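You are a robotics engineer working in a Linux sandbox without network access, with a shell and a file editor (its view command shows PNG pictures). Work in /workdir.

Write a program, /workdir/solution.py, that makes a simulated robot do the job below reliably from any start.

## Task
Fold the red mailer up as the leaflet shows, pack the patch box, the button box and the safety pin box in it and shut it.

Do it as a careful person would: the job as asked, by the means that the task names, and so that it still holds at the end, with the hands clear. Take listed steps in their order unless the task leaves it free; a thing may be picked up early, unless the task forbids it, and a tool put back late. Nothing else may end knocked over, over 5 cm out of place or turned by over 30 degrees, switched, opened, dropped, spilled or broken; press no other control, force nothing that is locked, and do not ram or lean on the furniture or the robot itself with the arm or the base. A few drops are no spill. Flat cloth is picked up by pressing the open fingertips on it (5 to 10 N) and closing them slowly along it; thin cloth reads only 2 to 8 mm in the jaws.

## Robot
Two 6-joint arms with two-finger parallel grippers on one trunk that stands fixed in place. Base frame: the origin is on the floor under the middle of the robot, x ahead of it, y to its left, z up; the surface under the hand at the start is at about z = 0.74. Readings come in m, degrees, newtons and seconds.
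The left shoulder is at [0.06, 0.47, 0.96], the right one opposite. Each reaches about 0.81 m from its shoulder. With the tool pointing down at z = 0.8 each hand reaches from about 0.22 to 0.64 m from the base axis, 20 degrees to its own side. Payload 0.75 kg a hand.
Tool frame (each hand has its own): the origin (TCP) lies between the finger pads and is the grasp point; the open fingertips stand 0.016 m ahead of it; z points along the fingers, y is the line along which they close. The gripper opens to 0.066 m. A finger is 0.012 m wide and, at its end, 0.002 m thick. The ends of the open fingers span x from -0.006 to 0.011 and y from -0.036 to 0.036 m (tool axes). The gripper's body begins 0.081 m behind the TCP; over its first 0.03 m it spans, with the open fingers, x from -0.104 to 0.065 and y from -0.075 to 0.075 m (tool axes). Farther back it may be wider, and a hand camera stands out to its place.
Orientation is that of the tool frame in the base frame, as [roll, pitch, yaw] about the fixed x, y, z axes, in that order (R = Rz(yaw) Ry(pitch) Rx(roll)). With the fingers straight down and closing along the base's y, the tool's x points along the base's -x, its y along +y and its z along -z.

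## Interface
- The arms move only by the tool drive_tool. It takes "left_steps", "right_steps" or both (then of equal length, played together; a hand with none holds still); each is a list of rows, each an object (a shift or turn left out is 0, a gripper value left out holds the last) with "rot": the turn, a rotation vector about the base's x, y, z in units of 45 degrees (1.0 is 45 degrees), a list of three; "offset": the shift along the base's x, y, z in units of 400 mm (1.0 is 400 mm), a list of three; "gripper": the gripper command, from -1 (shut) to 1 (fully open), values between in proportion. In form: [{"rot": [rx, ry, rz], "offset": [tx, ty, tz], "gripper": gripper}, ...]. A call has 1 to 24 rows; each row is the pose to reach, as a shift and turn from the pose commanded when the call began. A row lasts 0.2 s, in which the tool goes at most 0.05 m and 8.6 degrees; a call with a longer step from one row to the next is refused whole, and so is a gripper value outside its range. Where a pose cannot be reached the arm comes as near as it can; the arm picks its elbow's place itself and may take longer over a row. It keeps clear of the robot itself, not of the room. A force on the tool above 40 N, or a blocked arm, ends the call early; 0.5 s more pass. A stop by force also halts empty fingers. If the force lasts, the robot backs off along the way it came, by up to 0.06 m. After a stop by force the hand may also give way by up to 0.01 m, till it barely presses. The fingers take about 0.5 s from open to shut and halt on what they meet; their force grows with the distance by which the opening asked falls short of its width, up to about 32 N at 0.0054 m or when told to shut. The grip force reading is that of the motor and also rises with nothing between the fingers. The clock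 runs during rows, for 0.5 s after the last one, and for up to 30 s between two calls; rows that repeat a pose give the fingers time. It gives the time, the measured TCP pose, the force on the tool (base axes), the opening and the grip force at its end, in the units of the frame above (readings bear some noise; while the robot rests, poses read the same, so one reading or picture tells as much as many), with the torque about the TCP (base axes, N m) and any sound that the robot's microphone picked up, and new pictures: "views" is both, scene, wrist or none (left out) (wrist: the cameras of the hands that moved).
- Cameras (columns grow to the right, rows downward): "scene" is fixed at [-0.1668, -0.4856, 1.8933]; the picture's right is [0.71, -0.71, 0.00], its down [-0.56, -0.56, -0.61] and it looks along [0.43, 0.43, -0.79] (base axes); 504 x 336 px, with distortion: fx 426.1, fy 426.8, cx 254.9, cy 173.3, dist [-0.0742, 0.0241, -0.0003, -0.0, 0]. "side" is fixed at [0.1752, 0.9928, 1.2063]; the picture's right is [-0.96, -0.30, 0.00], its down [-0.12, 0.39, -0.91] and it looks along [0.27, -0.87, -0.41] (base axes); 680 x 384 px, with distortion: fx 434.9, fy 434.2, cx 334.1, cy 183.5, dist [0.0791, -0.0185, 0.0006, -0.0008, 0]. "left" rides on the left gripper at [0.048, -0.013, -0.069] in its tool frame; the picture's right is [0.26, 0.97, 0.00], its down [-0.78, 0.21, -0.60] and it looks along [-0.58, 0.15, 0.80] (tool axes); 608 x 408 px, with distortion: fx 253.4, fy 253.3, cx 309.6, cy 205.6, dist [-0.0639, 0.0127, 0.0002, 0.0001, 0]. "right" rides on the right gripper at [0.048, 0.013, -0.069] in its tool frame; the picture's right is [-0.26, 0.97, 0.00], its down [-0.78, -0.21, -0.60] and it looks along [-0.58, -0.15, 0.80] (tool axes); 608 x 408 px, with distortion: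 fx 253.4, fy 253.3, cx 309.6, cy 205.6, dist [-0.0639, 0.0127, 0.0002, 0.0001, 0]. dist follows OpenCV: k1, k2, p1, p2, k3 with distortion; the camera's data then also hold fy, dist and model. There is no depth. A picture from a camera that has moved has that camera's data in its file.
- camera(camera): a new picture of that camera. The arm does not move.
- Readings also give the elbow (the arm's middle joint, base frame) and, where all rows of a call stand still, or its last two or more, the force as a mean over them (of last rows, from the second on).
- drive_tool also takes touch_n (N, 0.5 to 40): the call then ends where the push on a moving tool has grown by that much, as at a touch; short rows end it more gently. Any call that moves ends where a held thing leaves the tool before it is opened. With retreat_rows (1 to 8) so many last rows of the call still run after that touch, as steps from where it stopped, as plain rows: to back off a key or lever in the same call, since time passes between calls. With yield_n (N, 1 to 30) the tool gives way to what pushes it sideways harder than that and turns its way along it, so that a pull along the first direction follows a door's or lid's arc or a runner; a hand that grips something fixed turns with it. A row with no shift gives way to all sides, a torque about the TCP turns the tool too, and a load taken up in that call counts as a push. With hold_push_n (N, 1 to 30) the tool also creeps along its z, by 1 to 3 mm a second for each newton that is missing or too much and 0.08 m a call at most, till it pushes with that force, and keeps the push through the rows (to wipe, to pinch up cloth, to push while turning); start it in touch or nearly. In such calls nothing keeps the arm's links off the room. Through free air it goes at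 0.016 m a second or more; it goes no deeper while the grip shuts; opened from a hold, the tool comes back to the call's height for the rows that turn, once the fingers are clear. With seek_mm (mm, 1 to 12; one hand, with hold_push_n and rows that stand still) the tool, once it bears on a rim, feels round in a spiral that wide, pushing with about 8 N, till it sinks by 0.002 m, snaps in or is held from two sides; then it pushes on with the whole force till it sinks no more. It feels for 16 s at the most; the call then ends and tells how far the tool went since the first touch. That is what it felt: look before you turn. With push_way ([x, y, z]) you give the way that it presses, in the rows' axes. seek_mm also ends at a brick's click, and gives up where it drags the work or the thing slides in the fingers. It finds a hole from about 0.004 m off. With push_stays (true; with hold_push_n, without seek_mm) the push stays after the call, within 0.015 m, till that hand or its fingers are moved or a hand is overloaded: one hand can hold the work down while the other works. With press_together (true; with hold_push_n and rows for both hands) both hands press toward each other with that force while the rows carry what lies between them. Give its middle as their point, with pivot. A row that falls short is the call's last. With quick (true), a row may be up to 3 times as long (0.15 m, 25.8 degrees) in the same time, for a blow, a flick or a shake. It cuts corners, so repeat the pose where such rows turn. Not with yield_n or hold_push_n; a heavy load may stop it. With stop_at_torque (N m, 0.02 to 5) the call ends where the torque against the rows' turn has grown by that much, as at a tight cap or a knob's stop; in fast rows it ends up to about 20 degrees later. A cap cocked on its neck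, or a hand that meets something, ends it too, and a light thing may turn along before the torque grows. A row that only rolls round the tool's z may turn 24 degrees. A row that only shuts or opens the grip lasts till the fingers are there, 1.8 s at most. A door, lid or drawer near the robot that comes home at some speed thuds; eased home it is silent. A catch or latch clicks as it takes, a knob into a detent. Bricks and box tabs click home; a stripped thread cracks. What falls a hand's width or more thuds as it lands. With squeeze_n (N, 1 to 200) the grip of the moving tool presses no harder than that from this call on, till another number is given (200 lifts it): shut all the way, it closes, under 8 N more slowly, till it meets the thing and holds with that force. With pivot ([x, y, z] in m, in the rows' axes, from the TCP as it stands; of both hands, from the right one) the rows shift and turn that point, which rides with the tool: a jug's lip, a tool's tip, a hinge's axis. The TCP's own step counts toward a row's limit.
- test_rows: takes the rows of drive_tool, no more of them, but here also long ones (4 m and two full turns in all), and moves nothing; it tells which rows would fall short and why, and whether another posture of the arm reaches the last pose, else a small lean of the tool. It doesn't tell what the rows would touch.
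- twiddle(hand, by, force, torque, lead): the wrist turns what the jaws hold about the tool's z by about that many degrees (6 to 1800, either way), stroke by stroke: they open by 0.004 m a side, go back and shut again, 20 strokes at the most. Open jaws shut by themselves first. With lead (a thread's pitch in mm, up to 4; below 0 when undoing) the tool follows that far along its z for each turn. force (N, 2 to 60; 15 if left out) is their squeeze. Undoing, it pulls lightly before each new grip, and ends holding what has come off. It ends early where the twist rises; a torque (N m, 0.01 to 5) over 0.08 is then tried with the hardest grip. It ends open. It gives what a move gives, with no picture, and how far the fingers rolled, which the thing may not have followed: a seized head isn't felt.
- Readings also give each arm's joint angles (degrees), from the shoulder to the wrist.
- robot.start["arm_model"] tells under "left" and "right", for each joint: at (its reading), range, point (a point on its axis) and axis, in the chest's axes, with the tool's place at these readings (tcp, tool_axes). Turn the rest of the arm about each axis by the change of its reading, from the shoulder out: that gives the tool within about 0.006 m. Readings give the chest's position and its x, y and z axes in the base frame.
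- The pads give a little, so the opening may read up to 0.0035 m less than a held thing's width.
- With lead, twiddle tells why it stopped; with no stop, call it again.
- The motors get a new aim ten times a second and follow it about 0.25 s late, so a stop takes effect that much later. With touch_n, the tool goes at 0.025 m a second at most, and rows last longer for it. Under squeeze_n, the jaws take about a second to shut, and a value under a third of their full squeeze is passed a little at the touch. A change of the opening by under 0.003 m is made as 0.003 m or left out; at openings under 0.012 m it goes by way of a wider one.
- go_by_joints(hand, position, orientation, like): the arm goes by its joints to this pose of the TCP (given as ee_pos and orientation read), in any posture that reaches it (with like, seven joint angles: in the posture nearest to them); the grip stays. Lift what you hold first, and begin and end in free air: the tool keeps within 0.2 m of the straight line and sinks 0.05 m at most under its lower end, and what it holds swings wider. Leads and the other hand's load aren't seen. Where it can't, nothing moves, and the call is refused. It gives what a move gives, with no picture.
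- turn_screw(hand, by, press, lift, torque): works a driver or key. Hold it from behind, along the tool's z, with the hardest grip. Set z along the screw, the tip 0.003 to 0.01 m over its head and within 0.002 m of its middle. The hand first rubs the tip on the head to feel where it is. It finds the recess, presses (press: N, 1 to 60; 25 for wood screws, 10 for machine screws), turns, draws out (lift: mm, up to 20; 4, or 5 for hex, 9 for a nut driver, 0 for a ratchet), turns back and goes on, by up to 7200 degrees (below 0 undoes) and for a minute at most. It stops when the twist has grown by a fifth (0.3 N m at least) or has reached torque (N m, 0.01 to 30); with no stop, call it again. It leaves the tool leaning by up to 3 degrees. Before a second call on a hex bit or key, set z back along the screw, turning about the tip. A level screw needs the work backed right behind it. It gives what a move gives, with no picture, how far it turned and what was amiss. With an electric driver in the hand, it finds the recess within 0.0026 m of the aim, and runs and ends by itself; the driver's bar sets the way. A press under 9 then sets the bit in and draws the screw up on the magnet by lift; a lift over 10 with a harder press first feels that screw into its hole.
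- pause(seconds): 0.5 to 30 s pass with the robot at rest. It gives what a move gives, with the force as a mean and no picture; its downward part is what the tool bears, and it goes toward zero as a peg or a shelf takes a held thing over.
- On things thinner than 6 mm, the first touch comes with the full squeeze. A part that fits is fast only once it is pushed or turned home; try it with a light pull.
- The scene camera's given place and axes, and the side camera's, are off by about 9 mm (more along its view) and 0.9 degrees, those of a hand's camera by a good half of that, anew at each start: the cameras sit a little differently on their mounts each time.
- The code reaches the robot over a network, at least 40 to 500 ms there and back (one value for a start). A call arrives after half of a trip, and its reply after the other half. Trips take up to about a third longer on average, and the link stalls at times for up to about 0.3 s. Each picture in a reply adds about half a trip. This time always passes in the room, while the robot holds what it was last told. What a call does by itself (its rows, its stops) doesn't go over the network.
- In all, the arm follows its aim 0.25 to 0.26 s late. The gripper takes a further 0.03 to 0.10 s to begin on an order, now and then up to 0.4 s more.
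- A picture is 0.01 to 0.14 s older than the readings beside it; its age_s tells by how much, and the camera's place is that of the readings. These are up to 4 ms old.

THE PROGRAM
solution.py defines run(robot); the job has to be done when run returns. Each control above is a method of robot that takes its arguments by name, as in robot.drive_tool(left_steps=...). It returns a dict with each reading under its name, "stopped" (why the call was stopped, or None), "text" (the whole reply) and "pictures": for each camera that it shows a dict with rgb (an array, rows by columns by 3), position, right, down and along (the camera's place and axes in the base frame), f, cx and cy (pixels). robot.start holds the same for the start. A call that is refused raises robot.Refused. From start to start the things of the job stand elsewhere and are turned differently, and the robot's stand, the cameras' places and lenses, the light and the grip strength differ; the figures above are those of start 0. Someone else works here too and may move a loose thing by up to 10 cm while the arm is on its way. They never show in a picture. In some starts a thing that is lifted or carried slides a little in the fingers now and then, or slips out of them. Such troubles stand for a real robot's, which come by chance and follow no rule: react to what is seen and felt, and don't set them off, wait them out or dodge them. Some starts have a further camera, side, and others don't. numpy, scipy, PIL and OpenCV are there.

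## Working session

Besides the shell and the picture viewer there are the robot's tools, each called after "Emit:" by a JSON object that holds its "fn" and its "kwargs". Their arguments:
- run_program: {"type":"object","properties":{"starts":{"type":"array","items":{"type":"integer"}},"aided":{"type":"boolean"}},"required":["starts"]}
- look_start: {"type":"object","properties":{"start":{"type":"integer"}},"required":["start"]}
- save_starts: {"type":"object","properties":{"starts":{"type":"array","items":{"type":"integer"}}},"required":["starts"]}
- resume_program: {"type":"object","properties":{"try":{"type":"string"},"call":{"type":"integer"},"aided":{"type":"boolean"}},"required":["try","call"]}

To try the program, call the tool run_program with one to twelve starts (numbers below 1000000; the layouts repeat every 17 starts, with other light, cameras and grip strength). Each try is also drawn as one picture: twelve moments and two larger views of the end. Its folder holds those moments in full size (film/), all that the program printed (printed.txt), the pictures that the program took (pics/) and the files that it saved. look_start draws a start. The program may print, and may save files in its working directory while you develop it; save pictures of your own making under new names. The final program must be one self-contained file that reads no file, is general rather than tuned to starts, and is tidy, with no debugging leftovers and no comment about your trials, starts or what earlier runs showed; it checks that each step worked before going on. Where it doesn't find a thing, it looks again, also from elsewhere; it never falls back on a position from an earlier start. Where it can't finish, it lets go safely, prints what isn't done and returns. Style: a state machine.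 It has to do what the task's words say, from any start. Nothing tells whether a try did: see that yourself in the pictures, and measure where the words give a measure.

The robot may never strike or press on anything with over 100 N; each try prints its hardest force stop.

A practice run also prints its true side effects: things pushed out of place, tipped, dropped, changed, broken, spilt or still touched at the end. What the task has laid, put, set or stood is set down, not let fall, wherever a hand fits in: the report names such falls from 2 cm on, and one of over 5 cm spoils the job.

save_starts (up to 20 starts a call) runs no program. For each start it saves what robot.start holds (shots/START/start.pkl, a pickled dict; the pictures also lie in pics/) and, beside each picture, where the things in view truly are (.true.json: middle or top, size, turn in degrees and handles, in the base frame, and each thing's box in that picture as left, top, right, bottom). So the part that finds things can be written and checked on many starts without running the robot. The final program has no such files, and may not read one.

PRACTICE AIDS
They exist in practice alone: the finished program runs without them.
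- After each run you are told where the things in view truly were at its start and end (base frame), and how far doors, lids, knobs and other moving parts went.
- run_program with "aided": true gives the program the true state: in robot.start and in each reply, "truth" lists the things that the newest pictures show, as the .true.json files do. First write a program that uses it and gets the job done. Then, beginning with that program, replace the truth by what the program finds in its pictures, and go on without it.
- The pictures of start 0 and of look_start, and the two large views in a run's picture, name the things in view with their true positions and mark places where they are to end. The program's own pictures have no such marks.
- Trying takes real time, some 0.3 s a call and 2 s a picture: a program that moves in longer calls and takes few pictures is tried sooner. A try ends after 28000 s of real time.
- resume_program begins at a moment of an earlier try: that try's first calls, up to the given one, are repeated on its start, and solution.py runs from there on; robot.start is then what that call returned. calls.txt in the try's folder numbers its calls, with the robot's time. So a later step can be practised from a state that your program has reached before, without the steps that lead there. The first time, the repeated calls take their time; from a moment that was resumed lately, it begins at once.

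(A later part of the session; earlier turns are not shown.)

```bash
cd /workdir; cat lg.py pin.py mont.py; python3 lg.py 61.3 672 681; python3 lg.py 61.16 696 760
```

```text
"lg.py run a b : calls a..b of a run with truth angles"
import sys,pickle,glob,numpy as np,lab
L=pickle.load(open(lab.rd(sys.argv[1])+'/log.pkl','rb')); a,b=int(sys.argv[2]),int(sys.argv[3])
for e in L:
    if a<=e['n']<=b:
        r=e['r']; kw=e['kw']; h='left' if 'left_steps' in kw or kw.get('hand')=='left' else 'right' if 'right_steps' in kw or kw.get('hand')=='right' else None
        s='%d %s t=%s'%(e['n'],e['name'][:5],r.get('time_s'))
        if h: s+=' %s%s'%(h[0],len(kw.get(h+'_steps',[])) or '')
        for k in ('left','right'):
            if k+'_width' in r and (h in (k,None) or len(sys.argv)>4): s+=' %s w%.1f F%s'%(k[0].upper(),r[k+'_width']*1e3,np.round(r[k+'_contact_force']).astype(int))
        T={t['name'].replace('red mailer ',''):t for t in r.get('truth') or []}
        if 'red mailer' in T: m=T['red mailer']; s+=' @%s %s t%s'%(np.round(np.array(m['centre'])*1e3).astype(int),m['yaw']+90,m['tilt'])
        s+=' '+' '.join('%s=%.0f'%(lab.short(k),v['now']) for k,v in T.items() if abs(v.get('now',0))>1.5)
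        print(s, r.get('stopped') or '')
"pin.py run ck side panel a b : tip pose in the true frame of a panel, calls a..b"
import sys,pickle,glob,numpy as np,lab
from solution import *
run,ck,side,panel,a,b=sys.argv[1:7]; d=lab.rd(run); cr,cn=ck.split(':') if ':' in ck else (run,ck)
import solution
i,o=pickle.load(open(lab.rd(cr)+'/ck_%04d.pkl'%int(cn),'rb')); J=lab.thaw(o,vars(solution)); arm=getattr(J,side); ALL={}
for e in pickle.load(open(d+'/log.pkl','rb')):
    r=e['r']; T={t['name'].replace('red mailer ',''):t for t in r.get('truth') or []}; ALL.update(T)
    if int(a)<=e['n']<=int(b) and 'left_width' in r:
        arm.read(r); p,R=arm.tip(); pl=exact_place(T) if 'red mailer' in T else J.place; ang={k:ALL[n]['now'] for k,n in NAMES.items() if n in ALL}
        Rp,tp=panel_frames(ang)[panel]; loc=(pl.local(p)-tp*1000)@Rp; Rl=Rp.T@pl.R.T@R
        chain=[]; k=panel
        while k!='base': chain.append('%s=%.0f%s'%(k,ang.get(k,0),'' if NAMES[k] in T else '?')); k=PANELS[k][0]
        print(e['n'],'mailer',pl.local(p).round(),'panel',loc.round(),'z',Rl[:,2].round(2).tolist(),'y',Rl[:,1].round(2).tolist(),*chain,'w%.1f'%(arm.width*1e3))
"mont.py run cols scale name... : montage of pics into v/a.png"
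import sys,lab
from PIL import Image
d=lab.rd(sys.argv[1]); c=int(sys.argv[2]); s=float(sys.argv[3]); I=[Image.open(f'{d}/{n if "/" in n else "pics/"+n}.png') for n in sys.argv[4:]]
w,h=int(608*s),int(408*s); im=Image.new('RGB',(w*c,h*-(-len(I)//c)))
for i,x in enumerate(I): im.paste(x.resize((w,int(x.height*w/x.width)),Image.LANCZOS),(w*(i%c),h*(i//c)))
im.save('/workdir/v/a.png')
672 camer t=None @[383   7 741] 2.0 t0 lt=92 lo=90 li=88 lfe=90 lbe=90 front=90 back=90 lid=-13 tf=59 
673 go_by t=1187.7 r R w15.8 F[-4  0  1] @[383   7 741] 2.0 t0 lt=92 lo=90 li=88 lfe=90 lbe=90 front=90 back=90 lid=-13 tf=59 
674 drive t=1189.6 r6 R w65.7 F[-4 -1  2] @[383   7 741] 2.0 t0 lt=92 lo=90 li=88 lfe=90 lbe=90 front=90 back=90 lid=-13 rbe=90 
675 drive t=1194.3 r20 R w18.9 F[-2 -3  2] @[376  13 742] -2.0 t0 lt=95 lo=90 li=86 lfe=90 rw=13 lbe=90 lid=11 lw=-2 tf=59 rt=90 front=90 
676 pause t=1197.0 L w65.9 F[ 0 -1 15] R w18.9 F[-2 -2  2] @[376  13 742] -2.0 t0 lt=95 lo=90 li=85 lfe=90 rw=13 lbe=90 lid=11 lw=-2 tf=59 rt=90 front=90 
677 drive t=1200.9 r16 R w65.9 F[ 2  2 -3] @[367  16 741] -8.0 t0 lt=95 lo=90 li=85 lfe=90 lbe=90 lw=-2 rw=8 front=90 lid=3 back=91 tf=59 
678 go_by t=1202.8 r R w65.9 F[ 3  2 -1] @[367  16 741] -8.0 t0 lt=95 lo=90 li=85 lfe=90 lbe=90 lw=-2 front=90 lid=3 back=91 rw=8 tf=59 
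679 pause t=1203.9 L w65.9 F[ 0 -1 16] R w65.9 F[ 3  2 -1] @[367  16 741] -8.0 t0 lt=95 lo=90 li=85 lfe=90 lbe=90 lw=-2 front=90 lid=3 back=91 rw=8 tf=59 
680 camer t=None @[367  16 741] -8.0 t0 lt=95 lo=90 li=85 lfe=90 lbe=90 lw=-2 front=90 lid=3 back=91 rw=8 tf=59 
681 camer t=None @[367  16 741] -8.0 t0 lt=95 lo=90 li=85 lfe=90 lbe=90 lw=-2 front=90 lid=3 back=91 rw=8 tf=59 
696 camer t=None @[375  12 741] 2.0 t0 lt=90 lo=90 li=89 lfe=90 lbe=90 front=89 back=89 lid=-11 tf=58 
697 go_by t=1159.3 r R w16.0 F[-3 -1  1] @[375  12 741] 2.0 t0 lt=90 lo=90 li=89 lfe=90 lbe=90 front=89 back=89 lid=-11 tf=58 
698 drive t=1161.0 r6 R w66.0 F[-4 -1  2] @[375  12 741] 2.0 t0 lt=90 lo=90 li=89 lfe=90 lbe=90 front=89 back=89 lid=-11 rbe=90 
699 drive t=1166.2 r20 R w16.8 F[-3 -4  0] @[377  15 747] 3.0 t3 rw=154 lt=92 lo=90 li=87 lfe=90 lbe=90 lid=-2 lw=2 rt=90 tf=58 rbe=90 
700 pause t=1168.8 L w65.6 F[ 1  0 16] R w16.8 F[-2 -4  2] @[377  15 747] 3.0 t3 rw=155 lt=92 lo=90 li=87 lfe=90 lbe=90 lid=-2 lw=2 rt=90 tf=58 rbe=90 
701 drive t=1172.6 r16 R w66.0 F[ 3  1 -2] @[377  15 746] 3.0 t3 lt=92 lo=90 li=87 lfe=90 lbe=90 lw=2 front=90 lid=-2 rw=88 back=90 rt=90 
702 go_by t=1174.4 r R w66.0 F[ 4  2 -1] @[377  16 746] 3.0 t2 lt=92 lo=90 li=87 lfe=90 lbe=90 lw=2 front=90 lid=-2 back=90 tf=58 rw=88 
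703 pause t=1175.5 L w65.6 F[ 1 -2 16] R w66.0 F[ 4  1 -1] @[377  16 746] 3.0 t2 lt=92 lo=90 li=87 lfe=90 lbe=90 lw=2 front=90 lid=-2 back=90 tf=58 rw=88 
704 camer t=None @[377  16 746] 3.0 t2 lt=92 lo=90 li=87 lfe=90 lbe=90 lw=2 front=90 lid=-2 back=90 tf=58 rw=88 
705 camer t=None @[377  16 746] 3.0 t2 lt=92 lo=90 li=87 lfe=90 lbe=90 lw=2 front=90 lid=-2 back=90 tf=58 rw=88 
706 go_by t=1178.0 r R w66.0 F[0 0 2] @[377  16 745] 3.0 t2 lt=92 lo=90 li=87 lfe=90 lbe=90 rt=90 lw=2 rw=88 ro=90 ri=89 rfe=90 
707 drive t=1179.8 r6 R w66.0 F[-2 -2  1] @[377  16 745] 3.0 t2 lt=92 rt=90 lo=90 li=87 ro=90 lfe=90 ri=89 rw=88 rfe=90 lbe=90 rbe=90 
708 drive t=1181.0 r3 R w66.0 F[-4 -1  2] @[377  16 745] 3.0 t2 lt=92 rt=90 lo=90 li=87 ro=90 ri=89 lfe=90 rw=88 rfe=90 rbe=90 lbe=90 
709 drive t=1182.2 r3 R w66.0 F[ 2  2 -3] @[376  16 745] 3.0 t2 lt=92 rt=90 lo=90 li=87 lfe=90 ro=90 ri=89 rw=88 rfe=90 lbe=90 rbe=90 
710 drive t=1183.3 r3 R w66.0 F[-2 -1  2] @[376  16 745] 3.0 t2 lt=93 rt=90 lo=90 li=87 ro=90 ri=89 lfe=90 rfe=90 rw=88 rbe=90 lbe=90 
711 drive t=1184.5 r3 R w66.0 F[-2 -2  1] @[376  16 744] 3.0 t2 lt=93 rt=90 lo=90 li=87 ro=90 lfe=90 ri=89 rw=88 rfe=90 lbe=90 rbe=90 
712 drive t=1186.3 r6 R w66.0 F[ 1  0 17] @[376  18 741] 3.0 t0 lt=93 rt=90 lo=90 li=87 ro=90 ri=89 lfe=90 rfe=90 rw=88 rbe=90 lbe=90 
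713 drive t=1188.8 l10 L w65.6 F[ 3 -1 -2] @[376  18 741] 3.0 t0 rt=90 ro=90 ri=89 rfe=90 rw=88 rbe=90 lt=93 lw=2 lo=90 li=87 lfe=90 
714 go_by t=1190.8 l L w65.6 F[-1 -1 -3] @[376  18 741] 3.0 t0 rt=90 ro=90 ri=89 rfe=90 rw=88 rbe=90 front=90 lid=-2 back=90 lw=2 tf=58 
715 go_by t=1192.5 l L w65.6 F[-3  0  1] @[376  18 741] 3.0 t0 rt=90 ro=90 ri=89 rfe=90 rw=88 rbe=90 front=90 lw=2 lid=-2 back=90 tf=58 
716 drive t=1194.3 l6 L w65.6 F[-3  1  2] @[376  18 741] 3.0 t0 rt=90 ro=90 ri=89 rfe=90 rw=88 lw=2 rbe=90 front=90 lid=-2 back=90 lt=93 
717 drive t=1198.9 l20 L w16.8 F[-2  5  3] @[375  18 744] 3.0 t2 lw=157 rt=90 rw=92 ro=90 ri=89 rfe=90 rbe=90 lid=6 lt=93 tf=58 lbe=90 
718 pause t=1201.4 L w16.8 F[-2  4  2] R w66.0 F[ 0 -1 17] @[375  18 745] 3.0 t2 lw=157 rt=90 rw=93 ro=90 ri=89 rfe=90 rbe=90 lid=6 lt=93 tf=58 lbe=90 
719 drive t=1205.2 l16 L w66.0 F[ 4 -1 -3] @[375  18 741] 3.0 t0 rt=90 ro=90 ri=89 rw=88 rfe=90 rbe=90 lw=88 front=90 back=91 lt=92 
720 go_by t=1207.2 l L w66.0 F[ 0  0 -3] @[375  18 741] 3.0 t0 rt=90 ro=90 ri=89 rw=88 rfe=90 rbe=90 front=90 back=91 tf=58 lw=88 
721 pause t=1208.2 L w66.0 F[ 1  0 -2] R w66.0 F[ 0 -1 16] @[375  18 741] 3.0 t0 rt=90 ro=90 ri=89 rw=88 rfe=90 rbe=90 front=90 back=91 tf=58 lw=88 
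722 camer t=None @[375  18 741] 3.0 t0 rt=90 ro=90 ri=89 rw=88 rfe=90 rbe=90 front=90 back=91 tf=58 lw=88 
723 camer t=None @[375  18 741] 3.0 t0 rt=90 ro=90 ri=89 rw=88 rfe=90 rbe=90 front=90 back=91 tf=58 lw=88 
724 drive t=1211.5 r10 R w66.0 F[ 3  0 -3] @[376  18 741] 4.0 t0 rt=90 rw=87 ro=90 ri=89 rfe=90 rbe=90 lw=88 lt=92 front=90 tf=58 
725 go_by t=1213.4 r R w66.0 F[ 0  0 -2] @[376  18 741] 4.0 t0 lw=88 rw=87 rt=90 lt=92 ro=90 rfe=90 lo=90 lfe=90 ri=89 li=87 lbe=90 
726 go_by t=1214.2 l L w66.0 F[ 3 -1  1] @[376  18 741] 4.0 t0 lw=88 rw=87 lt=92 rt=90 lo=90 ro=90 rfe=90 lfe=90 li=87 ri=89 lbe=90 
727 go_by t=1214.9 r R w66.0 F[3 2 0] @[376  18 741] 4.0 t0 lw=88 rw=87 lt=92 rt=90 lo=90 ro=90 rfe=90 lfe=90 ri=89 li=87 lbe=90 
728 pause t=1216.0 L w66.0 F[ 3 -1 -1] R w66.0 F[2 2 0] @[376  18 741] 4.0 t0 lw=88 rw=87 lt=92 rt=90 lo=90 ro=90 rfe=90 lfe=90 li=87 ri=89 lbe=90 
729 camer t=None @[376  18 741] 4.0 t0 lw=88 rw=87 lt=92 rt=90 lo=90 ro=90 rfe=90 lfe=90 li=87 ri=89 lbe=90 
730 camer t=None @[376  18 741] 4.0 t0 lw=88 rw=87 lt=92 rt=90 lo=90 ro=90 rfe=90 lfe=90 li=87 ri=89 lbe=90 
731 camer t=None @[376  18 741] 4.0 t0 lw=88 rw=87 lt=92 rt=90 lo=90 ro=90 rfe=90 lfe=90 li=87 ri=89 lbe=90 
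732 pause t=1217.5 L w66.0 F[ 3 -1  0] R w66.0 F[ 3  2 -1] @[376  18 741] 4.0 t0 lw=88 rw=87 lt=92 rt=90 lo=90 ro=90 rfe=90 lfe=90 li=87 ri=89 lbe=90 
733 camer t=None @[376  18 741] 4.0 t0 lw=88 rw=87 lt=92 rt=90 lo=90 ro=90 rfe=90 lfe=90 li=87 ri=89 lbe=90 
734 camer t=None @[376  18 741] 4.0 t0 lw=88 rw=87 lt=92 rt=90 lo=90 ro=90 rfe=90 lfe=90 li=87 ri=89 lbe=90 
735 camer t=None @[376  18 741] 4.0 t0 lw=88 rw=87 lt=92 rt=90 lo=90 ro=90 rfe=90 lfe=90 li=87 ri=89 lbe=90 
736 go_by t=1220.7 r R w66.0 F[2 1 1] @[376  18 741] 4.0 t0 rt=90 rw=87 ro=90 ri=89 rfe=90 rbe=90 lw=88 lt=92 front=90 tf=58 
737 drive t=1222.5 r6 R w66.0 F[-2 -2  2] @[376  18 741] 4.0 t0 rt=90 rw=87 ro=90 ri=89 rfe=90 rbe=90 front=90 back=91 tf=58 lw=88 
738 drive t=1224.3 r6 R w66.0 F[ 1  2 17] @[376  18 741] 4.0 t0 rt=90 ro=90 ri=89 rfe=90 rw=87 rbe=90 front=90 back=91 lw=88 tf=58 
739 go_by t=1226.2 l L w66.0 F[-4  1  1] @[376  18 741] 4.0 t0 rt=90 ro=90 ri=89 rfe=90 rw=87 rbe=90 front=90 lw=88 back=91 lt=92 
740 drive t=1228.0 l6 L w66.0 F[-3  1  1] @[376  18 741] 4.0 t0 rt=90 lw=88 ro=90 ri=89 rfe=90 rw=87 rbe=90 lt=92 lbe=90 lo=90 
741 drive t=1231.2 l13 L w18.4 F[ 1 10  4] @[388   6 749] -3.0 t4 rt=94 lw=106 rw=111 ri=86 ro=90 rfe=90 lt=92 rbe=90 lbe=90 lid=15 lo=90 
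742 pause t=1233.8 L w18.4 F[ 2 10  4] R w66.0 F[-1 -8 19] @[389   6 749] -4.0 t5 rt=94 lw=106 rw=112 ri=86 ro=90 rfe=90 lt=92 rbe=90 lbe=90 lo=90 lid=16 
743 drive t=1237.5 l16 L w66.0 F[ 4 -1 -3] @[388   6 745] -4.0 t2 rt=94 ri=86 ro=90 rfe=90 rw=102 rbe=90 front=90 back=91 lw=88 lt=92 
744 go_by t=1239.5 l L w66.0 F[ 0  1 -2] @[387   6 745] -4.0 t2 rt=94 ri=86 ro=90 rfe=90 rw=102 rbe=90 front=90 back=91 tf=58 lw=88 
745 pause t=1240.6 L w66.0 F[ 0  0 -3] R w65.8 F[ 2  2 14] @[387   6 745] -3.0 t2 rt=94 ri=86 ro=90 rfe=90 rw=101 rbe=90 front=90 back=91 tf=58 lw=88 
746 camer t=None @[387   6 745] -3.0 t2 rt=94 ri=86 ro=90 rfe=90 rw=101 rbe=90 front=90 back=91 tf=58 lw=88 
747 camer t=None @[387   6 745] -3.0 t2 rt=94 ri=86 ro=90 rfe=90 rw=101 rbe=90 front=90 back=91 tf=58 lw=88 
748 drive t=1244.9 l15 L w66.0 F[-6  6 -3] @[387   5 744] -3.0 t1 rt=94 ro=90 ri=86 rfe=90 rw=101 tf=58 rbe=90 front=90 back=91 lw=88 
749 drive t=1248.9 l15 L w50.7 F[ 4 -4  1] @[386   5 742] -3.0 t0 rt=95 tf=98 rw=112 ro=90 ri=85 rfe=90 rbe=90 lid=18 lw=88 front=90 lt=92 
750 drive t=1252.3 l14 L w46.7 F[ 0  2 13] @[387   4 741] -3.0 t0 rt=95 rw=128 tf=115 ro=90 ri=85 lid=58 rfe=90 rbe=90 lw=89 lt=92 front=90 
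751 drive t=1255.1 l11 L w66.0 F[-1  9 25] @[384   5 741] -3.0 t0 rt=95 rw=128 tf=85 ro=90 ri=84 lid=57 rfe=90 rbe=90 lw=89 lt=92 front=90 
752 pause t=1263.7 L w66.0 F[-1 10 25] R w64.9 F[ 0  0 15] @[384   5 741] -3.0 t0 rt=95 rw=129 tf=85 ro=90 ri=84 lid=58 rfe=90 rbe=90 lw=89 lt=92 front=90 
753 drive t=1265.3 l5 L w66.0 F[ 6 -2  5] @[383   6 742] -2.0 t1 rt=95 rw=129 tf=82 ro=90 ri=84 rfe=90 lid=58 rbe=90 lw=89 lt=92 front=90 
754 drive t=1267.0 l6 L w66.0 F[ 0  0 -2] @[382   6 742] -1.0 t0 rt=95 rw=115 ro=90 ri=84 rfe=90 tf=66 rbe=90 lid=35 front=90 lw=88 back=90 
755 go_by t=1268.4 l L w66.0 F[ 3 -2  0] @[382   6 742] -1.0 t0 rt=95 rw=115 ro=90 ri=84 rfe=90 rbe=90 lid=35 front=90 tf=66 back=90 lw=88 
756 pause t=1269.5 L w66.0 F[ 4 -2 -1] R w65.6 F[ 0  2 14] @[382   6 742] -1.0 t0 rt=95 rw=114 ro=90 ri=84 rfe=90 rbe=90 lid=35 front=90 tf=66 back=90 lw=88 
757 camer t=None @[382   6 742] -1.0 t0 rt=95 rw=114 ro=90 ri=84 rfe=90 rbe=90 lid=35 front=90 tf=66 back=90 lw=88 
758 camer t=None @[382   6 742] -1.0 t0 rt=95 rw=114 ro=90 ri=84 rfe=90 rbe=90 lid=35 front=90 tf=66 back=90 lw=88 
759 drive t=1272.7 r10 R w66.0 F[ 3  2 -4] @[389  11 742] 3.0 t0 rw=88 rt=95 ro=90 rfe=90 ri=84 rbe=90 lw=88 lid=33 tf=65 lt=92 front=90 
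760 go_by t=1274.6 r R w66.0 F[3 1 0] @[389  11 742] 3.0 t0 lw=88 lt=92 rw=88 rt=95 lo=90 li=87 lfe=90 lbe=90 rfe=90 ro=90 ri=84 
```

```bash
cd /workdir; cat gf.py; python3 gf.py 61.7 416 424 right; python3 gf.py 61.16 430 437 right;  python3 gf.py 61.3 412 420 right; python3 gf.py 61.7 477 484 left; python3 pin.py 61.7 406 right base 416 434;  python3 pin.py 61.16 417 right base 430 447
```

```text
"gf.py run a b side: grip details"
import sys,pickle,numpy as np,lab
h=sys.argv[4]
for e in pickle.load(open(lab.rd(sys.argv[1])+'/log.pkl','rb')):
    r=e['r']
    if int(sys.argv[2])<=e['n']<=int(sys.argv[3]) and h+'_steps' in e['kw']:
        T={lab.short(t['name'].replace('red mailer ','')):t.get('now') for t in r.get('truth') or []}
        print(e['n'],len(e['kw'][h+'_steps']),'g%.1f'%((e['kw'][h+'_steps'][-1]['gripper']+1)*33),{k:v for k,v in e['kw'].items() if 'steps' not in k},'w%.1f G%.1f'%(r[h+'_width']*1e3,r[h+'_grip_force']),np.round(r[h+'_contact_force']),'z%.1f'%(r[h+'_ee_pos'][2]*1e3-756),*['%s=%.1f'%(k,T[k]) for k in ('front','back',h[0]+'o',h[0]+'t',h[0]+'i') if k in T])
416 20 g66.0 {} w66.0 G0.0 [-3. -3.  2.] z95.9 back=86.9 ro=89.4 rt=3.2 ri=2.6
417 20 g31.6 {} w30.3 G0.8 [-3. -4.  3.] z25.1 front=85.9 back=86.9 ro=90.3 rt=98.9 ri=58.8
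418 5 g0.0 {} w8.7 G16.4 [1. 3. 2.] z27.3 front=86.0 back=86.9 ro=90.0 rt=70.3 ri=109.7
419 5 g0.0 {'squeeze_n': 4} w8.4 G16.0 [ 3.  5. -2.] z27.3 front=86.0 back=86.9 ro=89.9 rt=70.4 ri=109.7
420 12 g0.0 {} w9.9 G2.8 [3. 6. 1.] z27.3 front=86.0 back=86.9 ro=89.9 rt=69.2 ri=109.8
421 5 g0.0 {} w10.2 G2.9 [-1.  2.  5.] z19.7 front=86.0 back=86.9 ro=89.9 rt=69.2 ri=109.8
422 4 g24.0 {'squeeze_n': 200} w24.0 G0.2 [ 1.  3. -0.] z19.3 front=86.0 back=86.9 ro=89.9 rt=69.2 ri=109.8
423 8 g40.0 {} w40.2 G0.1 [ 1. -1. -2.] z122.4 back=86.9 ro=89.9 rt=69.2 ri=109.8
430 20 g66.0 {} w66.0 G0.1 [-2. -3.  1.] z98.8 back=87.2 ro=89.0 rt=3.3 ri=2.7
431 20 g31.6 {} w32.1 G0.2 [-2. -3.  3.] z24.1 front=85.9 back=87.2 ro=90.2 rt=98.5 ri=58.1
432 5 g0.0 {} w8.3 G26.4 [ 1.  7. -2.] z26.7 front=86.0 back=87.2 ro=89.9 rt=70.7 ri=109.3
433 5 g0.0 {'squeeze_n': 4} w9.0 G4.5 [ 2.  6. -2.] z26.8 front=86.0 back=87.2 ro=89.9 rt=70.8 ri=109.3
434 5 g0.0 {} w9.2 G5.3 [0. 1. 7.] z20.6 front=87.2 back=87.2 ro=89.7 rt=80.5 ri=99.7
435 4 g24.0 {'squeeze_n': 200} w24.1 G0.0 [-0.  0.  2.] z14.2 front=87.5 back=87.2 ro=89.7 rt=80.7 ri=98.7
436 8 g40.0 {} w40.1 G0.0 [-0. -1. -2.] z122.0 front=87.6 back=87.2 ro=89.7 rt=80.7 ri=98.7
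412 20 g66.0 {} w65.7 G0.0 [-3. -2.  1.] z93.4 back=87.2 ro=89.3 rt=3.2 ri=2.6
413 20 g31.6 {} w30.0 G1.4 [-0. -3.  2.] z25.2 front=86.1 back=87.2 ro=90.2 rt=98.9 ri=58.6
414 5 g0.0 {} w8.4 G22.7 [ 3.  7. -2.] z27.6 front=86.2 back=87.2 ro=89.9 rt=70.9 ri=109.2
415 5 g0.0 {'squeeze_n': 4} w8.4 G23.1 [ 3.  8. -3.] z27.6 front=86.2 back=87.2 ro=89.9 rt=70.8 ri=109.3
416 12 g0.0 {} w9.0 G5.4 [ 1.  4. -0.] z27.7 front=86.2 back=87.2 ro=90.0 rt=70.0 ri=110.0
417 5 g0.0 {} w9.5 G3.1 [-0.  3.  5.] z19.1 front=86.9 back=87.2 ro=89.7 rt=80.2 ri=100.1
418 4 g24.0 {'squeeze_n': 200} w24.4 G0.1 [1. 1. 0.] z18.8 front=87.5 back=87.2 ro=89.7 rt=80.1 ri=99.3
419 8 g40.0 {} w40.3 G0.0 [-0.  1. -3.] z119.8 back=87.2 ro=89.7 rt=80.1 ri=99.3
477 20 g66.0 {} w66.0 G0.0 [-2.  2.  1.] z97.5 front=84.9 lo=89.7 lt=3.0 li=2.4
478 20 g31.6 {} w30.6 G0.6 [-1.  2.  2.] z23.6 front=85.5 lo=90.1 lt=97.5 li=60.6
479 5 g0.0 {} w8.4 G24.6 [ 3. -6. -3.] z25.5 front=85.7 lo=90.0 lt=69.5 li=110.6
480 5 g0.0 {'squeeze_n': 4} w9.0 G5.5 [ 1. -5. -2.] z25.7 front=85.7 lo=90.0 lt=69.5 li=110.5
481 5 g0.0 {} w9.3 G5.1 [-0. -1.  7.] z20.4 front=85.7 lo=89.7 lt=80.1 li=100.2
482 4 g24.0 {'squeeze_n': 200} w24.0 G0.0 [ 0. -2. -0.] z19.9 front=87.0 lo=89.7 lt=80.0 li=99.4
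483 8 g40.0 {} w40.2 G0.0 [ 0. -2. -2.] z119.8 front=87.0 lo=89.7 lt=80.0 li=99.4
416 mailer [ -25. -121.  100.] panel [ -25. -121.  100.] z [0.12, 0.72, -0.68] y [0.01, 0.68, 0.73] w66.0
417 mailer [-25. -84.  23.] panel [-25. -84.  23.] z [0.13, 0.06, -0.99] y [0.0, 1.0, 0.06] w30.3
418 mailer [-25. -95.  25.] panel [-25. -95.  25.] z [0.13, 0.01, -0.99] y [-0.0, 1.0, 0.01] w8.7
419 mailer [-25. -95.  26.] panel [-25. -95.  26.] z [0.13, 0.01, -0.99] y [-0.0, 1.0, 0.01] w8.4
420 mailer [-25. -94.  25.] panel [-25. -94.  25.] z [0.13, 0.01, -0.99] y [-0.0, 1.0, 0.01] w9.9
421 mailer [-25. -95.  18.] panel [-25. -95.  18.] z [0.13, 0.01, -0.99] y [0.0, 1.0, 0.01] w10.2
422 mailer [-25. -95.  17.] panel [-25. -95.  17.] z [0.13, 0.01, -0.99] y [0.0, 1.0, 0.01] w24.0
423 mailer [-27. -93. 121.] panel [-27. -93. 121.] z [0.12, 0.0, -0.99] y [-0.0, 1.0, 0.0] w40.2
424 mailer [-26. -93. 121.] panel [-26. -93. 121.] z [0.12, 0.0, -0.99] y [-0.0, 1.0, 0.0] w40.2
427 mailer [-25. -94. 120.] panel [-25. -94. 120.] z [-0.0, 0.0, -1.0] y [1.0, -0.0, -0.0] w40.2
428 mailer [-26. -94.  84.] panel [-26. -94.  84.] z [-0.0, 0.0, -1.0] y [1.0, -0.01, -0.0] w0.0
429 mailer [-25. -93.  78.] panel [-25. -93.  78.] z [-0.0, 0.01, -1.0] y [1.0, -0.01, -0.0] w0.0
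430 mailer [-25. -94. 121.] panel [-25. -94. 121.] z [-0.0, 0.0, -1.0] y [1.0, -0.01, -0.0] w0.0
431 mailer [-25. -92.  85.] panel [-25. -92.  85.] z [-0.0, 0.01, -1.0] y [1.0, -0.01, -0.0] w0.0
432 mailer [-25. -93.  78.] panel [-25. -93.  78.] z [-0.0, 0.01, -1.0] y [1.0, -0.01, -0.0] w0.0
433 mailer [-25. -93. 119.] panel [-25. -93. 119.] z [-0.0, 0.0, -1.0] y [1.0, -0.01, -0.01] w0.0
434 mailer [ -31. -214.  185.] panel [ -31. -214.  185.] z [0.0, 0.5, -0.87] y [-1.0, -0.0, -0.0] w0.0
430 mailer [ -29. -121.  102.] panel [ -29. -121.  102.] z [0.13, 0.73, -0.68] y [0.0, 0.68, 0.73] w66.0
431 mailer [-27. -84.  23.] panel [-27. -84.  23.] z [0.13, 0.05, -0.99] y [0.0, 1.0, 0.05] w32.1
432 mailer [-27. -95.  26.] panel [-27. -95.  26.] z [0.13, 0.01, -0.99] y [-0.0, 1.0, 0.01] w8.3
433 mailer [-27. -95.  26.] panel [-27. -95.  26.] z [0.13, 0.01, -0.99] y [-0.0, 1.0, 0.01] w9.0
434 mailer [-27. -95.  19.] panel [-27. -95.  19.] z [0.13, 0.01, -0.99] y [-0.0, 1.0, 0.01] w9.2
435 mailer [-28. -98.  13.] panel [-28. -98.  13.] z [0.12, 0.0, -0.99] y [0.0, 1.0, 0.0] w24.1
436 mailer [-31. -90. 121.] panel [-31. -90. 121.] z [0.12, 0.0, -0.99] y [-0.0, 1.0, -0.0] w40.1
437 mailer [-31. -90. 122.] panel [-31. -90. 122.] z [0.12, 0.0, -0.99] y [-0.0, 1.0, 0.0] w40.1
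440 mailer [-29. -94. 121.] panel [-29. -94. 121.] z [-0.0, -0.0, -1.0] y [1.0, -0.0, -0.0] w40.1
441 mailer [-28. -93.  86.] panel [-28. -93.  86.] z [-0.0, 0.0, -1.0] y [1.0, -0.0, -0.0] w0.0
442 mailer [-30. -95.  81.] panel [-30. -95.  81.] z [-0.0, -0.0, -1.0] y [1.0, -0.0, -0.0] w0.0
443 mailer [-30. -93.  83.] panel [-30. -93.  83.] z [-0.0, -0.0, -1.0] y [1.0, 0.0, -0.0] w0.0
444 mailer [-28. -92.  85.] panel [-28. -92.  85.] z [0.0, 0.0, -1.0] y [1.0, 0.0, 0.0] w0.0
445 mailer [-29. -94.  75.] panel [-29. -94.  75.] z [0.0, 0.0, -1.0] y [1.0, 0.0, 0.0] w0.0
446 mailer [-29. -93. 121.] panel [-29. -93. 121.] z [0.0, 0.0, -1.0] y [1.0, 0.0, 0.0] w0.0
447 mailer [ -35. -215.  185.] panel [ -35. -215.  185.] z [0.0, 0.5, -0.86] y [-1.0, 0.0, 0.0] w0.0
```

```bash
cd /workdir; cat ds.py t1.py; for f in t9.py t10.py t11.py t12.py; do echo "## $f"; head -c 1500 $f; done; nproc; free -g
```

```text
"dataset of logged pictures with truth (start 0, runs 030-042)"
import pickle,glob,json,cv2,numpy as np,lab,core
from core import *
exec(open('/workdir/exp_cal.py').read()); src=open('/workdir/old/exp_job.py').read(); exec(src[:src.index('def drag')])
rig=lab.load('041_start0','O',None,globals()).rig
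out=[]; ang={}
for run in (30,32,34,37,39,40,41,42):
    d=glob.glob(f'runs/{run:03d}_*')[0]; log=pickle.load(open(d+'/log.pkl','rb'))
    cams=[e for e in log if e['name']=='camera']; fs=sorted(glob.glob(d+'/pics/*.png'),key=lambda f:int(f.split('/')[-1].split('_')[0]))[-len(cams):]; it=iter(fs)
    for e in log:
        T={t['name'].replace('red mailer ',''):t for t in e['r'].get('truth') or []}
        seen={k:T[n]['now'] for k,n in NAMES.items() if n in T}; ang.update(seen)
        if e['name']!='camera': last=e; continue
        f=next(it); cam=e['kw']['camera']; assert cam in f
        if cam=='side' or 'red mailer' not in T: continue
        pic=json.load(open(f[:-3]+'json')); pic['rgb']=cv2.imread(f)[...,::-1].copy()
        P=lab.Proxy.__new__(lab.Proxy); P.T=T; pl=exact_place(P); pose=None
        if cam!='scene':
            arm=rig.left if cam=='left' else rig.right; arm.read(last['r']); pose=arm.camera(); p,R=arm.forward(arm.q); v=View(pic); print(f[5:],last["name"],((v.t-p-R@arm.lens_given[1])*1000).round(2).tolist(),np.degrees(rotv(v.R@(R@arm.lens_given[0]).T)).round(2).tolist())
        out.append(dict(f=f,cam=cam,pic=pic,pose=pose,place=(pl.x,pl.y,pl.yaw),ang=dict(ang),seen=set(seen),tilt=T['red mailer']['tilt'],T=T))
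pickle.dump(out,open('v/ds.pkl','wb')); print(len(out),[k for k in out[0]['pic']]); print([k for k in cams[0]['r']]); print(out[0]['T']['red mailer']); print(out[-1]['T'].get('patch box'))
import pickle,time,json,sys
from core import *
import lab
class Job: pass
D=pickle.load(open('v/ds.pkl','rb'))
pic=json.load(open('runs/015_start0/pics/142_scene.json')); pic['rgb']=cv2.imread('runs/015_start0/pics/142_scene.png')[...,::-1].copy()
pl=lab.load('015_start0','A',None,globals()).place; v=View(pic); f=fit_blank(v,pl); SR=pl.R@f['R'].T; ST=pl.t-SR@f['t']; print(f['hits'],(ST-v.t)*1000)
def view(d):
    v=View(d['pic'])
    if d['pose']: v.t,v.R=d['pose']
    else: v.t,v.R,v.slack=ST,SR,(.0003,.0003)
    return v
def draw(v,place,ang,sc=1):
    im=cv2.resize((255*(v.rgb/255)**.7).astype('uint8')[...,::-1],None,fx=sc,fy=sc,interpolation=cv2.INTER_CUBIC); M=Mailer(); Rs,ts=M.frames([place.x,place.y,place.yaw]+[ang.get(k,0) for k in M.names[1:]])
    for (rate,part,P,al,ac),col in zip(M.edges(v,Rs,ts),((255,255,0),(0,255,255))):
        for u in v.project(P): cv2.circle(im,tuple(((u+.5)*sc-.5).round().astype(int)),0,col,-1)
    return im
if __name__=='__main__':
  rng=np.random.default_rng(0); E=[]
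  for d in D:
    if d['tilt']>0: continue
    v=view(d); x,y,yaw=d['place']; a0={k:a+rng.normal()*(3 if k in('front','back','lid','tuck','lw','rw','lfe','rfe','lbe','rbe') else 0) for k,a in d['ang'].items()}; t=time.time()
    r=fit_mailer([v],Place(x+rng.normal()*.003,y+rng.normal()*.003,yaw+rng.normal()),a0,{k:6 for k in ('front','back','lid','tuck','lw','rw','lfe','rfe','lbe','rbe')}); p=r['place']
    e=[(p.x-x)*1000,(p.y-y)*1000,p.yaw-yaw]; E.append(e+[r['vague']*1000,d['cam']=='scene'])
    if len(E)%4==0 or d['cam']!='scene': print(d['f'][5:8],d['f'][21:-4],A(e),'v%.1f'%(r['vague']*1000),r['hits'],' '.join('%s%+.0f(%.0f)'%(k,r['angles'][k]-d['ang'][k],r['spread'][k]) for k in d['seen'] if 1<r['spread'][k]<3 or abs(r['angles'][k]-d['ang'][k])>2.5 and r['spread'][k]<3),'%.1fs'%(time.time()-t))
  E=A(E); S=E[E[:,4]==1]; np.set_printoptions(precision=2); print(S.mean(0),S.std(0),abs(S).max(0))
## t9.py
from core import *
import pickle,sys,glob
np.set_printoptions(precision=2,suppress=True,linewidth=170)
st=pickle.load(open('shots/0/start.pkl','rb'))
def grav(a,q):
    pts,ax,p,R=a.chain(q)
    ms=[(0.8,pts[1]+(pts[2]-pts[1])*.7,2),(.32,pts[2]+(pts[3]-pts[2])*.35,3),(.42,pts[2]+(pts[3]-pts[2])*.85,4),(.115,pts[3]+R[:,2]*.045,5),(.6,p+R@A([-.02,0,-.1]),6)]
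    return A([sum(ax[j]@np.cross(c-pts[j],[0,0,-9.81*m]) for m,c,k in ms if k>j) for j in range(6)])
for f in glob.glob(f'runs/{sys.argv[1]}*/D.pkl'):
  D=pickle.load(open(f,'rb'))
  for i,h in enumerate(['left','right']):
    a=Arm(h,st); qd,way,qc,q,e=[A([d[i][k] for d in D]) for k in range(5)]; G=A([grav(a,x) for x in q]); big=np.arange(len(D))%3==0
    for j in range(6):
        X=np.column_stack([way[:,j],way[:,j]*abs(G[:,j]),G[:,j],np.ones(len(D))]); y=(q-qc)[:,j]; x=np.linalg.solve(X.T@X+np.eye(4)*1e-2,X.T@y); r=y-X@x
        print(h,j,x,'resid big %.2f small %.2f'%(r[big].std(),r[~big].std()),'raw %.2f'%(q-qd)[:,j].std(),'G %.2f±%.2f'%(G[:,j].mean(),G[:,j].std()))
## t10.py
from probe import *
qh=probe(R,J.pose((-30,-70,3),20,38),tag='hold')
for roll in (-90,90):
  print('roll',roll); like=None
  for th,az,tilt,Y in ((0,-90,45,125),(10,-90,55,95),(25,-90,68,85),(45,-100,72,80),(60,-115,72,75),(75,-130,68,70),(90,-145,60,60),(110,-160,52,50),(130,-170,45,40),(150,-170,42,40),(175,-170,42,40)):
    lid=min(0,100-th)
    like=probe(L,J.pose(on('back',(118,Y,-3),back=th),az,tilt,roll),dict(back=th,lid=lid,lbe=max(10,50-th)),like,(qh,0),str(th))
## t11.py
import pickle,numpy as np,lab,core,glob
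from core import *
exec(open('exp_job.py').read())
np.set_printoptions(precision=3,suppress=True,linewidth=170)
D=[]
for run,ck in (('016',('015_start0','p')),('017',('015_start0','p')),*[(r,('007_start0','cal')) for r in ('009','010','011','012','013','014','015')]):
    j=lab.load(*ck,None,globals()); rig=getattr(j,'rig',j); log=pickle.load(open(glob.glob(f'runs/{run}_*/log.pkl')[0],'rb'))
    q0=np.delete(A(log[0]['r']['left_joint angles']),2)
    if abs(q0-rig.left.q).max()>.5: print('skip',run); continue
    known={a:True for a in rig.arms}
    for e in log[1:]:
        r,kw=e['r'],e['kw']
        if 'left_ee_pos' not in r: continue
        for a in rig.arms:
            a.read(r); moved=False
            if e['name']=='drive_tool' and kw.get(a.side+'_steps'):
                row=kw[a.side+'_steps'][-1]; a.command=(a.command[0]+A(row['offset'])*.4,rotm(A(row['rot'])*np.pi/4)@a.command[1]); moved=True
                if r['stopped'] or 'short by' in r['text']: known[a]=False
            if e['name']=='go_by_joints' and kw['hand']==a.side:
                a.command=(A(kw['position']),Rotation.from_euler('xyz',kw['orientation'],degrees=True).as_matrix()); known[a]=True; moved=True
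            if moved and known[a]:
                qc=a.inverse(*a.command,a.q); w=np.append(r[a.side+'_contact_force'],r[a.side+'_wrist_torque'])
                D.append((qc-a.q,-(a.jacobian(a.q)/math.radians(1)).T@w,a.loads(a.q),a.side=='left'))
d,t,G,s=[## t12.py
from probe import *
np.set_printoptions(precision=2,suppress=True)
c=A([.44,.2,.2,.7,.42,2])
def comp(arm,q):
    Jc=arm.jacobian(q); p,Rm=arm.forward(q); Jt=Jc[:3]+np.cross(Jc[3:].T,Rm[:,2]*.016).T
    return Jt@np.diag(c)@Jt.T/math.radians(1)*1000
for arm,pose in ((L,J.pose((88,150,1),-90,42,-90,.02,True)),(R,J.pose((-132,-40,1),0,42,90,.02,True)),(R,J.pose((-10,-70,3),20,38)),(L,J.pose((0,0,3),0,0))):
    q=probe(arm,pose); C=J.place.R.T@comp(arm,q)@J.place.R; print(C,'\nK',np.linalg.inv(C),np.linalg.eigvalsh(C))
2
               total        used        free      shared  buff/cache   available
Mem:               3           0           3           0           0           3
Swap:              0           0           0
```

```bash
cd /workdir; cut -c1-200 runs/061_start2/out.txt | grep -v '^    pat' | sed -n '1,4p;/#5 slide/,$p'; python3 lg.py 61.2 444 466
```

```text
[0] t=0 #0 find the blank
   sights [2, 8, 6] fingers [8, 4] miss 1.13 (0.365 0.250 -10) err 5.7 2.1 -0.1 [ 0.3 -0.2  0.4 -1.5 -2.3 -0.1] [ 0.2 -0.3  0.3 -0.3 -1.6 -3.4]
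[50] t=61 #1 find the boxes
[62] t=72 #2 set the button box aside
[155] t=251 #5 slide the blank
   [160] survey (0.365 0.250 -10) err 5.5 1.9 -0.2 h507/633 v0.8 
   [172] survey (0.403 0.156 12) err 6.6 -0.1 -0.0 h535/627 v0.9 
   [177] survey (0.403 0.156 12) err 6.1 -0.2 -0.0 h507/637 v0.7 
   [189] survey (0.426 0.140 20) err 6.0 -1.0 -0.3 h489/654 v1.0 
   [194] survey (0.426 0.140 20) err 5.8 -1.4 -0.3 h508/638 v0.7 
   [204] survey (0.428 0.148 22) err 6.3 -1.2 -0.1 h549/659 v0.9 
   [209] survey (0.428 0.148 22) err 5.8 -1.6 -0.1 h522/638 v0.7 
   [220] survey (0.428 0.151 23) err 6.2 -1.5 -0.1 h546/658 v0.9 
   FAILED slide the blank 
   [225] survey (0.428 0.151 23) err 5.9 -1.7 -0.2 h619/702 v0.9 
[225] t=363 #5 slide the blank
   [230] survey (0.428 0.151 23) err 5.9 -1.7 -0.2 h518/639 v0.7 
   [243] survey (0.430 0.149 23) err 6.3 -1.2 0.1 h545/658 v0.9 
   [248] survey (0.430 0.149 23) err 6.0 -1.8 0.0 h520/639 v0.7 
   [257] survey (0.431 0.158 26) err 6.1 -1.6 -0.1 h542/641 v0.9 
[257] t=408 #6 measure the blank
   sights [4, 12, 14] fingers [12, 5] miss 1.10 (0.431 0.158 26) err 6.1 -1.8 -0.1 [ 0.4 -0.2  0.4 -1.5 -2.3 -0. ] [ 0.2  0.2 -0.4 -0.3 -1.4 -3.5]
[301] t=458 #7 lift the wing
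   [312] survey (0.432 0.159 27) err 6.5 -1.1 -0.2 h265/452 v0.9 
   [318] width 60.8
   [320] width 60.0
[323] t=502 #8 fold the back wall
   [330] width 2.0
   [340] survey (0.426 0.157 28) err 5.9 -2.5 -0.2 h448/578 v0.9 back=84/83 lid=9/9
[340] t=561 #9 lift the front edge
   [344] survey (0.426 0.157 28) err 5.8 -3.2 -0.3 h291/396 v1.2 back=83/83 lid=10/11
   [349] width 61.2
   [351] width 60.8
[354] t=590 #10 fold the front wall
   [358] width 7.2
   [366] survey (0.430 0.156 28) err 9.3 -3.4 -1.4 h450/614 v1.0 front=88/89 back=83/82 lid=11/11
[366] t=630 #11 shift the tray
   [371] width 1.6
   [377] survey (0.370 0.010 0) err 5.9 0.9 -0.2 h400/772 v1.0 front=88/87 back=82/81 lid=11/12
[377] t=653 #12 fold the left front ear
   [393] survey (0.371 0.011 0) err 5.9 1.4 0.0 h295/652 v1.1 front=81/80 back=82/81 lid=11/12 lfe=92/90
[393] t=688 #13 fold the left back ear
   [402] survey (0.371 0.011 0) err 6.7 1.0 0.1 h347/748 v1.1 front=81/80 back=78/76 lid=11/13 lbe=92/90
[402] t=711 #14 fold the right front ear
   [417] survey (0.372 0.013 0) err 6.5 0.7 -0.1 h425/718 v1.0 front=83/82 back=77/76 lid=12/13 rfe=93/92
[417] t=748 #15 fold the right back ear
   [426] survey (0.373 0.014 1) err 6.5 0.9 -0.1 h409/695 v1.0 front=83/82 back=76/75 lid=13/14 rbe=98/96
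[426] t=771 #16 lean the lid back
   [428] width 2.0
   [436] survey (0.372 0.013 0) err 5.4 1.0 -0.9 h480/783 v0.9 front=83/82 back=83/83 lid=-8/-8
[436] t=792 #17 right the front wall
   [444] survey (0.373 0.014 0) err 6.0 0.9 -0.0 h447/827 v1.0 front=90/89 back=83/83 lid=-7/-8
[444] t=804 #18 raise the right wall
   [450] survey (0.373 0.013 0) err 5.9 0.8 -0.1 h613/1188 v0.7 front=90/89 back=83/83 lid=-8/-8
   [460] stopped: stopped in row 3 (right hand): the force on the tool passed its limit at 43 N (the readings are from after the stop); the commanded pose is 
Stopped while trying to raise the right wall: stopped in row 3 (right hand): the force on the tool passed its limit at 43 N (the readings are from after the stop); the commanded pose is now the measur
   FAILED raise the right wall front=86 back=83 lid=-8 lfe=90 lbe=90 lo=6 rfe=92 rbe=96
   [470] survey (0.373 0.015 0) err 6.0 0.1 -0.2 h637/1189 v0.7 front=87/86 back=82/83 lid=-7/-8
   [474] survey (0.373 0.015 0) err 6.0 0.3 -0.2 h635/1188 v0.7 front=87/86 back=82/83 lid=-8/-8 ro=0/0
[474] t=849 #18 raise the right wall
   [478] survey (0.373 0.015 0) err 5.9 0.3 -0.2 h645/1187 v0.7 front=87/86 back=82/83 lid=-7/-8
   [488] stopped: stopped in row 3 (right hand): the force on the tool passed its limit at 40 N (the readings are from after the stop); the commanded pose is 
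Stopped while trying to raise the right wall: stopped in row 3 (right hand): the force on the tool passed its limit at 40 N (the readings are from after the stop); the commanded pose is now the measur
   FAILED raise the right wall front=86 back=82 lid=-8 lfe=90 lbe=90 lo=7 rfe=92 rbe=96
   [498] survey (0.373 0.018 0) err 6.4 0.4 -0.0 h638/1189 v0.7 front=87/86 back=81/82 lid=-7/-8
   [502] survey (0.373 0.018 0) err 6.5 0.6 -0.0 h640/1189 v0.7 front=87/86 back=81/82 lid=-8/-8 ro=0/0
[502] t=890 #18 raise the right wall
   [506] survey (0.373 0.018 0) err 6.5 0.6 -0.0 h640/1188 v0.7 front=87/86 back=81/82 lid=-7/-8
   [521] stopped: stopped in row 3 (right hand): the force on the tool passed its limit at 59 N (the readings are from after the stop); the commanded pose is 
Stopped while trying to raise the right wall: stopped in row 3 (right hand): the force on the tool passed its limit at 59 N (the readings are from after the stop); the commanded pose is now the measur
   FAILED raise the right wall front=86 back=81 lid=-8 lfe=90 lbe=90 lo=6 rfe=92 rbe=96
   [531] survey (0.374 0.020 0) err 6.1 0.5 -0.2 h652/1189 v0.7 front=87/86 back=81/81 lid=-8/-8
   [535] survey (0.374 0.020 0) err 6.1 0.4 -0.2 h656/1188 v0.7 front=87/86 back=81/81 lid=-8/-8 ro=0/0
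[535] t=936 #18 raise the right wall
   [539] survey (0.374 0.020 0) err 6.2 0.8 -0.2 h655/1188 v0.7 front=87/86 back=81/81 lid=-8/-8
   [551] stopped: stopped in row 3 (right hand): the force on the tool passed its limit at 48 N (the readings are from after the stop); the commanded pose is 
Stopped while trying to raise the right wall: stopped in row 3 (right hand): the force on the tool passed its limit at 48 N (the readings are from after the stop); the commanded pose is now the measur
   FAILED raise the right wall front=86 back=80 lid=-8 lfe=90 lbe=90 lo=6 rfe=92 rbe=96
Gave up: could not raise the right wall. Not done: raise the right wall, roll the right wall, lock the right wall, raise the left wall, roll the left wall, lock the left wall, press the right wall hom
real time 1282 s
444 camer t=None @[373  14 741] 0.0 t0 lfe=90 lbe=90 front=89 back=83 lid=-8 rfe=92 
445 drive t=808.9 l17 L w66.0 F[ 2 -4 -1] @[373  13 741] 0.0 t0 lfe=90 lbe=90 rfe=92 front=89 
446 go_by t=810.4 l L w66.0 F[ 4 -1 -1] @[373  13 741] 0.0 t0 rfe=92 lfe=90 rbe=96 lbe=90 
447 pause t=811.5 L w66.0 F[ 3 -2  0] R w0.0 F[ 1  1 -1] @[373  13 741] 0.0 t0 rfe=92 lfe=90 rbe=96 lbe=90 
448 camer t=None @[373  13 741] 0.0 t0 rfe=92 lfe=90 rbe=96 lbe=90 
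449 camer t=None @[373  13 741] 0.0 t0 rfe=92 lfe=90 rbe=96 lbe=90 
450 camer t=None @[373  13 741] 0.0 t0 rfe=92 lfe=90 rbe=96 lbe=90 
451 go_by t=815.9 l L w66.0 F[-2  2 -1] @[373  13 741] 0.0 t0 lfe=90 lbe=90 rfe=92 front=89 
452 drive t=818.9 l11 L w36.0 F[ 0 -1  2] @[373  13 741] 0.0 t0 lfe=90 front=89 lbe=90 back=83 rfe=92 lid=-8 
453 drive t=821.1 l7 L w2.0 F[ 0  1 13] @[373  13 742] 0.0 t0 lfe=90 front=86 lbe=90 back=83 rfe=92 lid=-8 
454 go_by t=822.9 r R w0.0 F[1 0 1] @[373  13 742] 0.0 t0 lfe=90 front=86 lbe=90 back=83 rfe=92 
455 drive t=824.5 r5 R w65.6 F[-5 -3  6] @[373  13 742] 0.0 t0 lfe=90 front=86 lbe=90 back=83 rfe=92 
456 drive t=825.8 r3 R w65.2 F[-1 -4 10] @[373  13 742] 0.0 t0 lfe=90 front=85 lbe=90 back=83 rfe=92 
457 drive t=827.0 r3 R w64.8 F[-4 -7 14] @[373  13 742] 0.0 t0 lfe=90 front=85 lbe=90 back=83 rfe=92 
458 drive t=828.2 r3 R w64.8 F[-5 -9 16] @[373  13 742] 0.0 t0 lfe=90 front=85 lbe=90 back=83 rfe=92 
459 drive t=830.9 l10 L w2.0 F[ 1 -4 -1] @[372  15 754] 0.0 t7 lfe=90 front=86 lbe=90 lo=6 back=83 rfe=92 
460 drive t=832.0 r5 R w65.6 F[-1 -1  4] @[372  16 754] 0.0 t7 lfe=90 front=86 lbe=90 lo=6 back=83 rfe=92 stopped in row 3 (right hand): the force on the tool passed its limit at 43 N (the readings are from after the stop); the commanded pose is now the measured one
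461 drive t=834.8 r11 R w66.0 F[ 2  1 -2] @[372  16 753] 0.0 t7 lfe=90 front=86 lbe=90 lo=6 back=83 rfe=92 lid=-8 
462 drive t=836.4 r5 R w66.0 F[-1  2 -3] @[372  15 754] 0.0 t7 lfe=90 front=86 lbe=90 lo=6 back=83 rfe=92 lid=-8 
463 drive t=840.2 l15 L w36.0 F[ 3 -4 -1] @[373  15 741] 0.0 t0 lfe=90 lbe=90 front=86 lid=-8 
464 go_by t=843.9 l L w36.0 F[ 4 -2  0] @[373  15 741] 0.0 t0 lfe=90 lbe=90 lid=-8 
465 go_by t=844.8 l L w36.0 F[ 1  0 -2] @[373  15 741] 0.0 t0 lfe=90 lbe=90 lid=-8 
466 go_by t=846.3 r R w66.0 F[-4 -1 -1] @[373  15 741] 0.0 t0 rfe=92 lfe=90 rbe=96 lbe=90 
```

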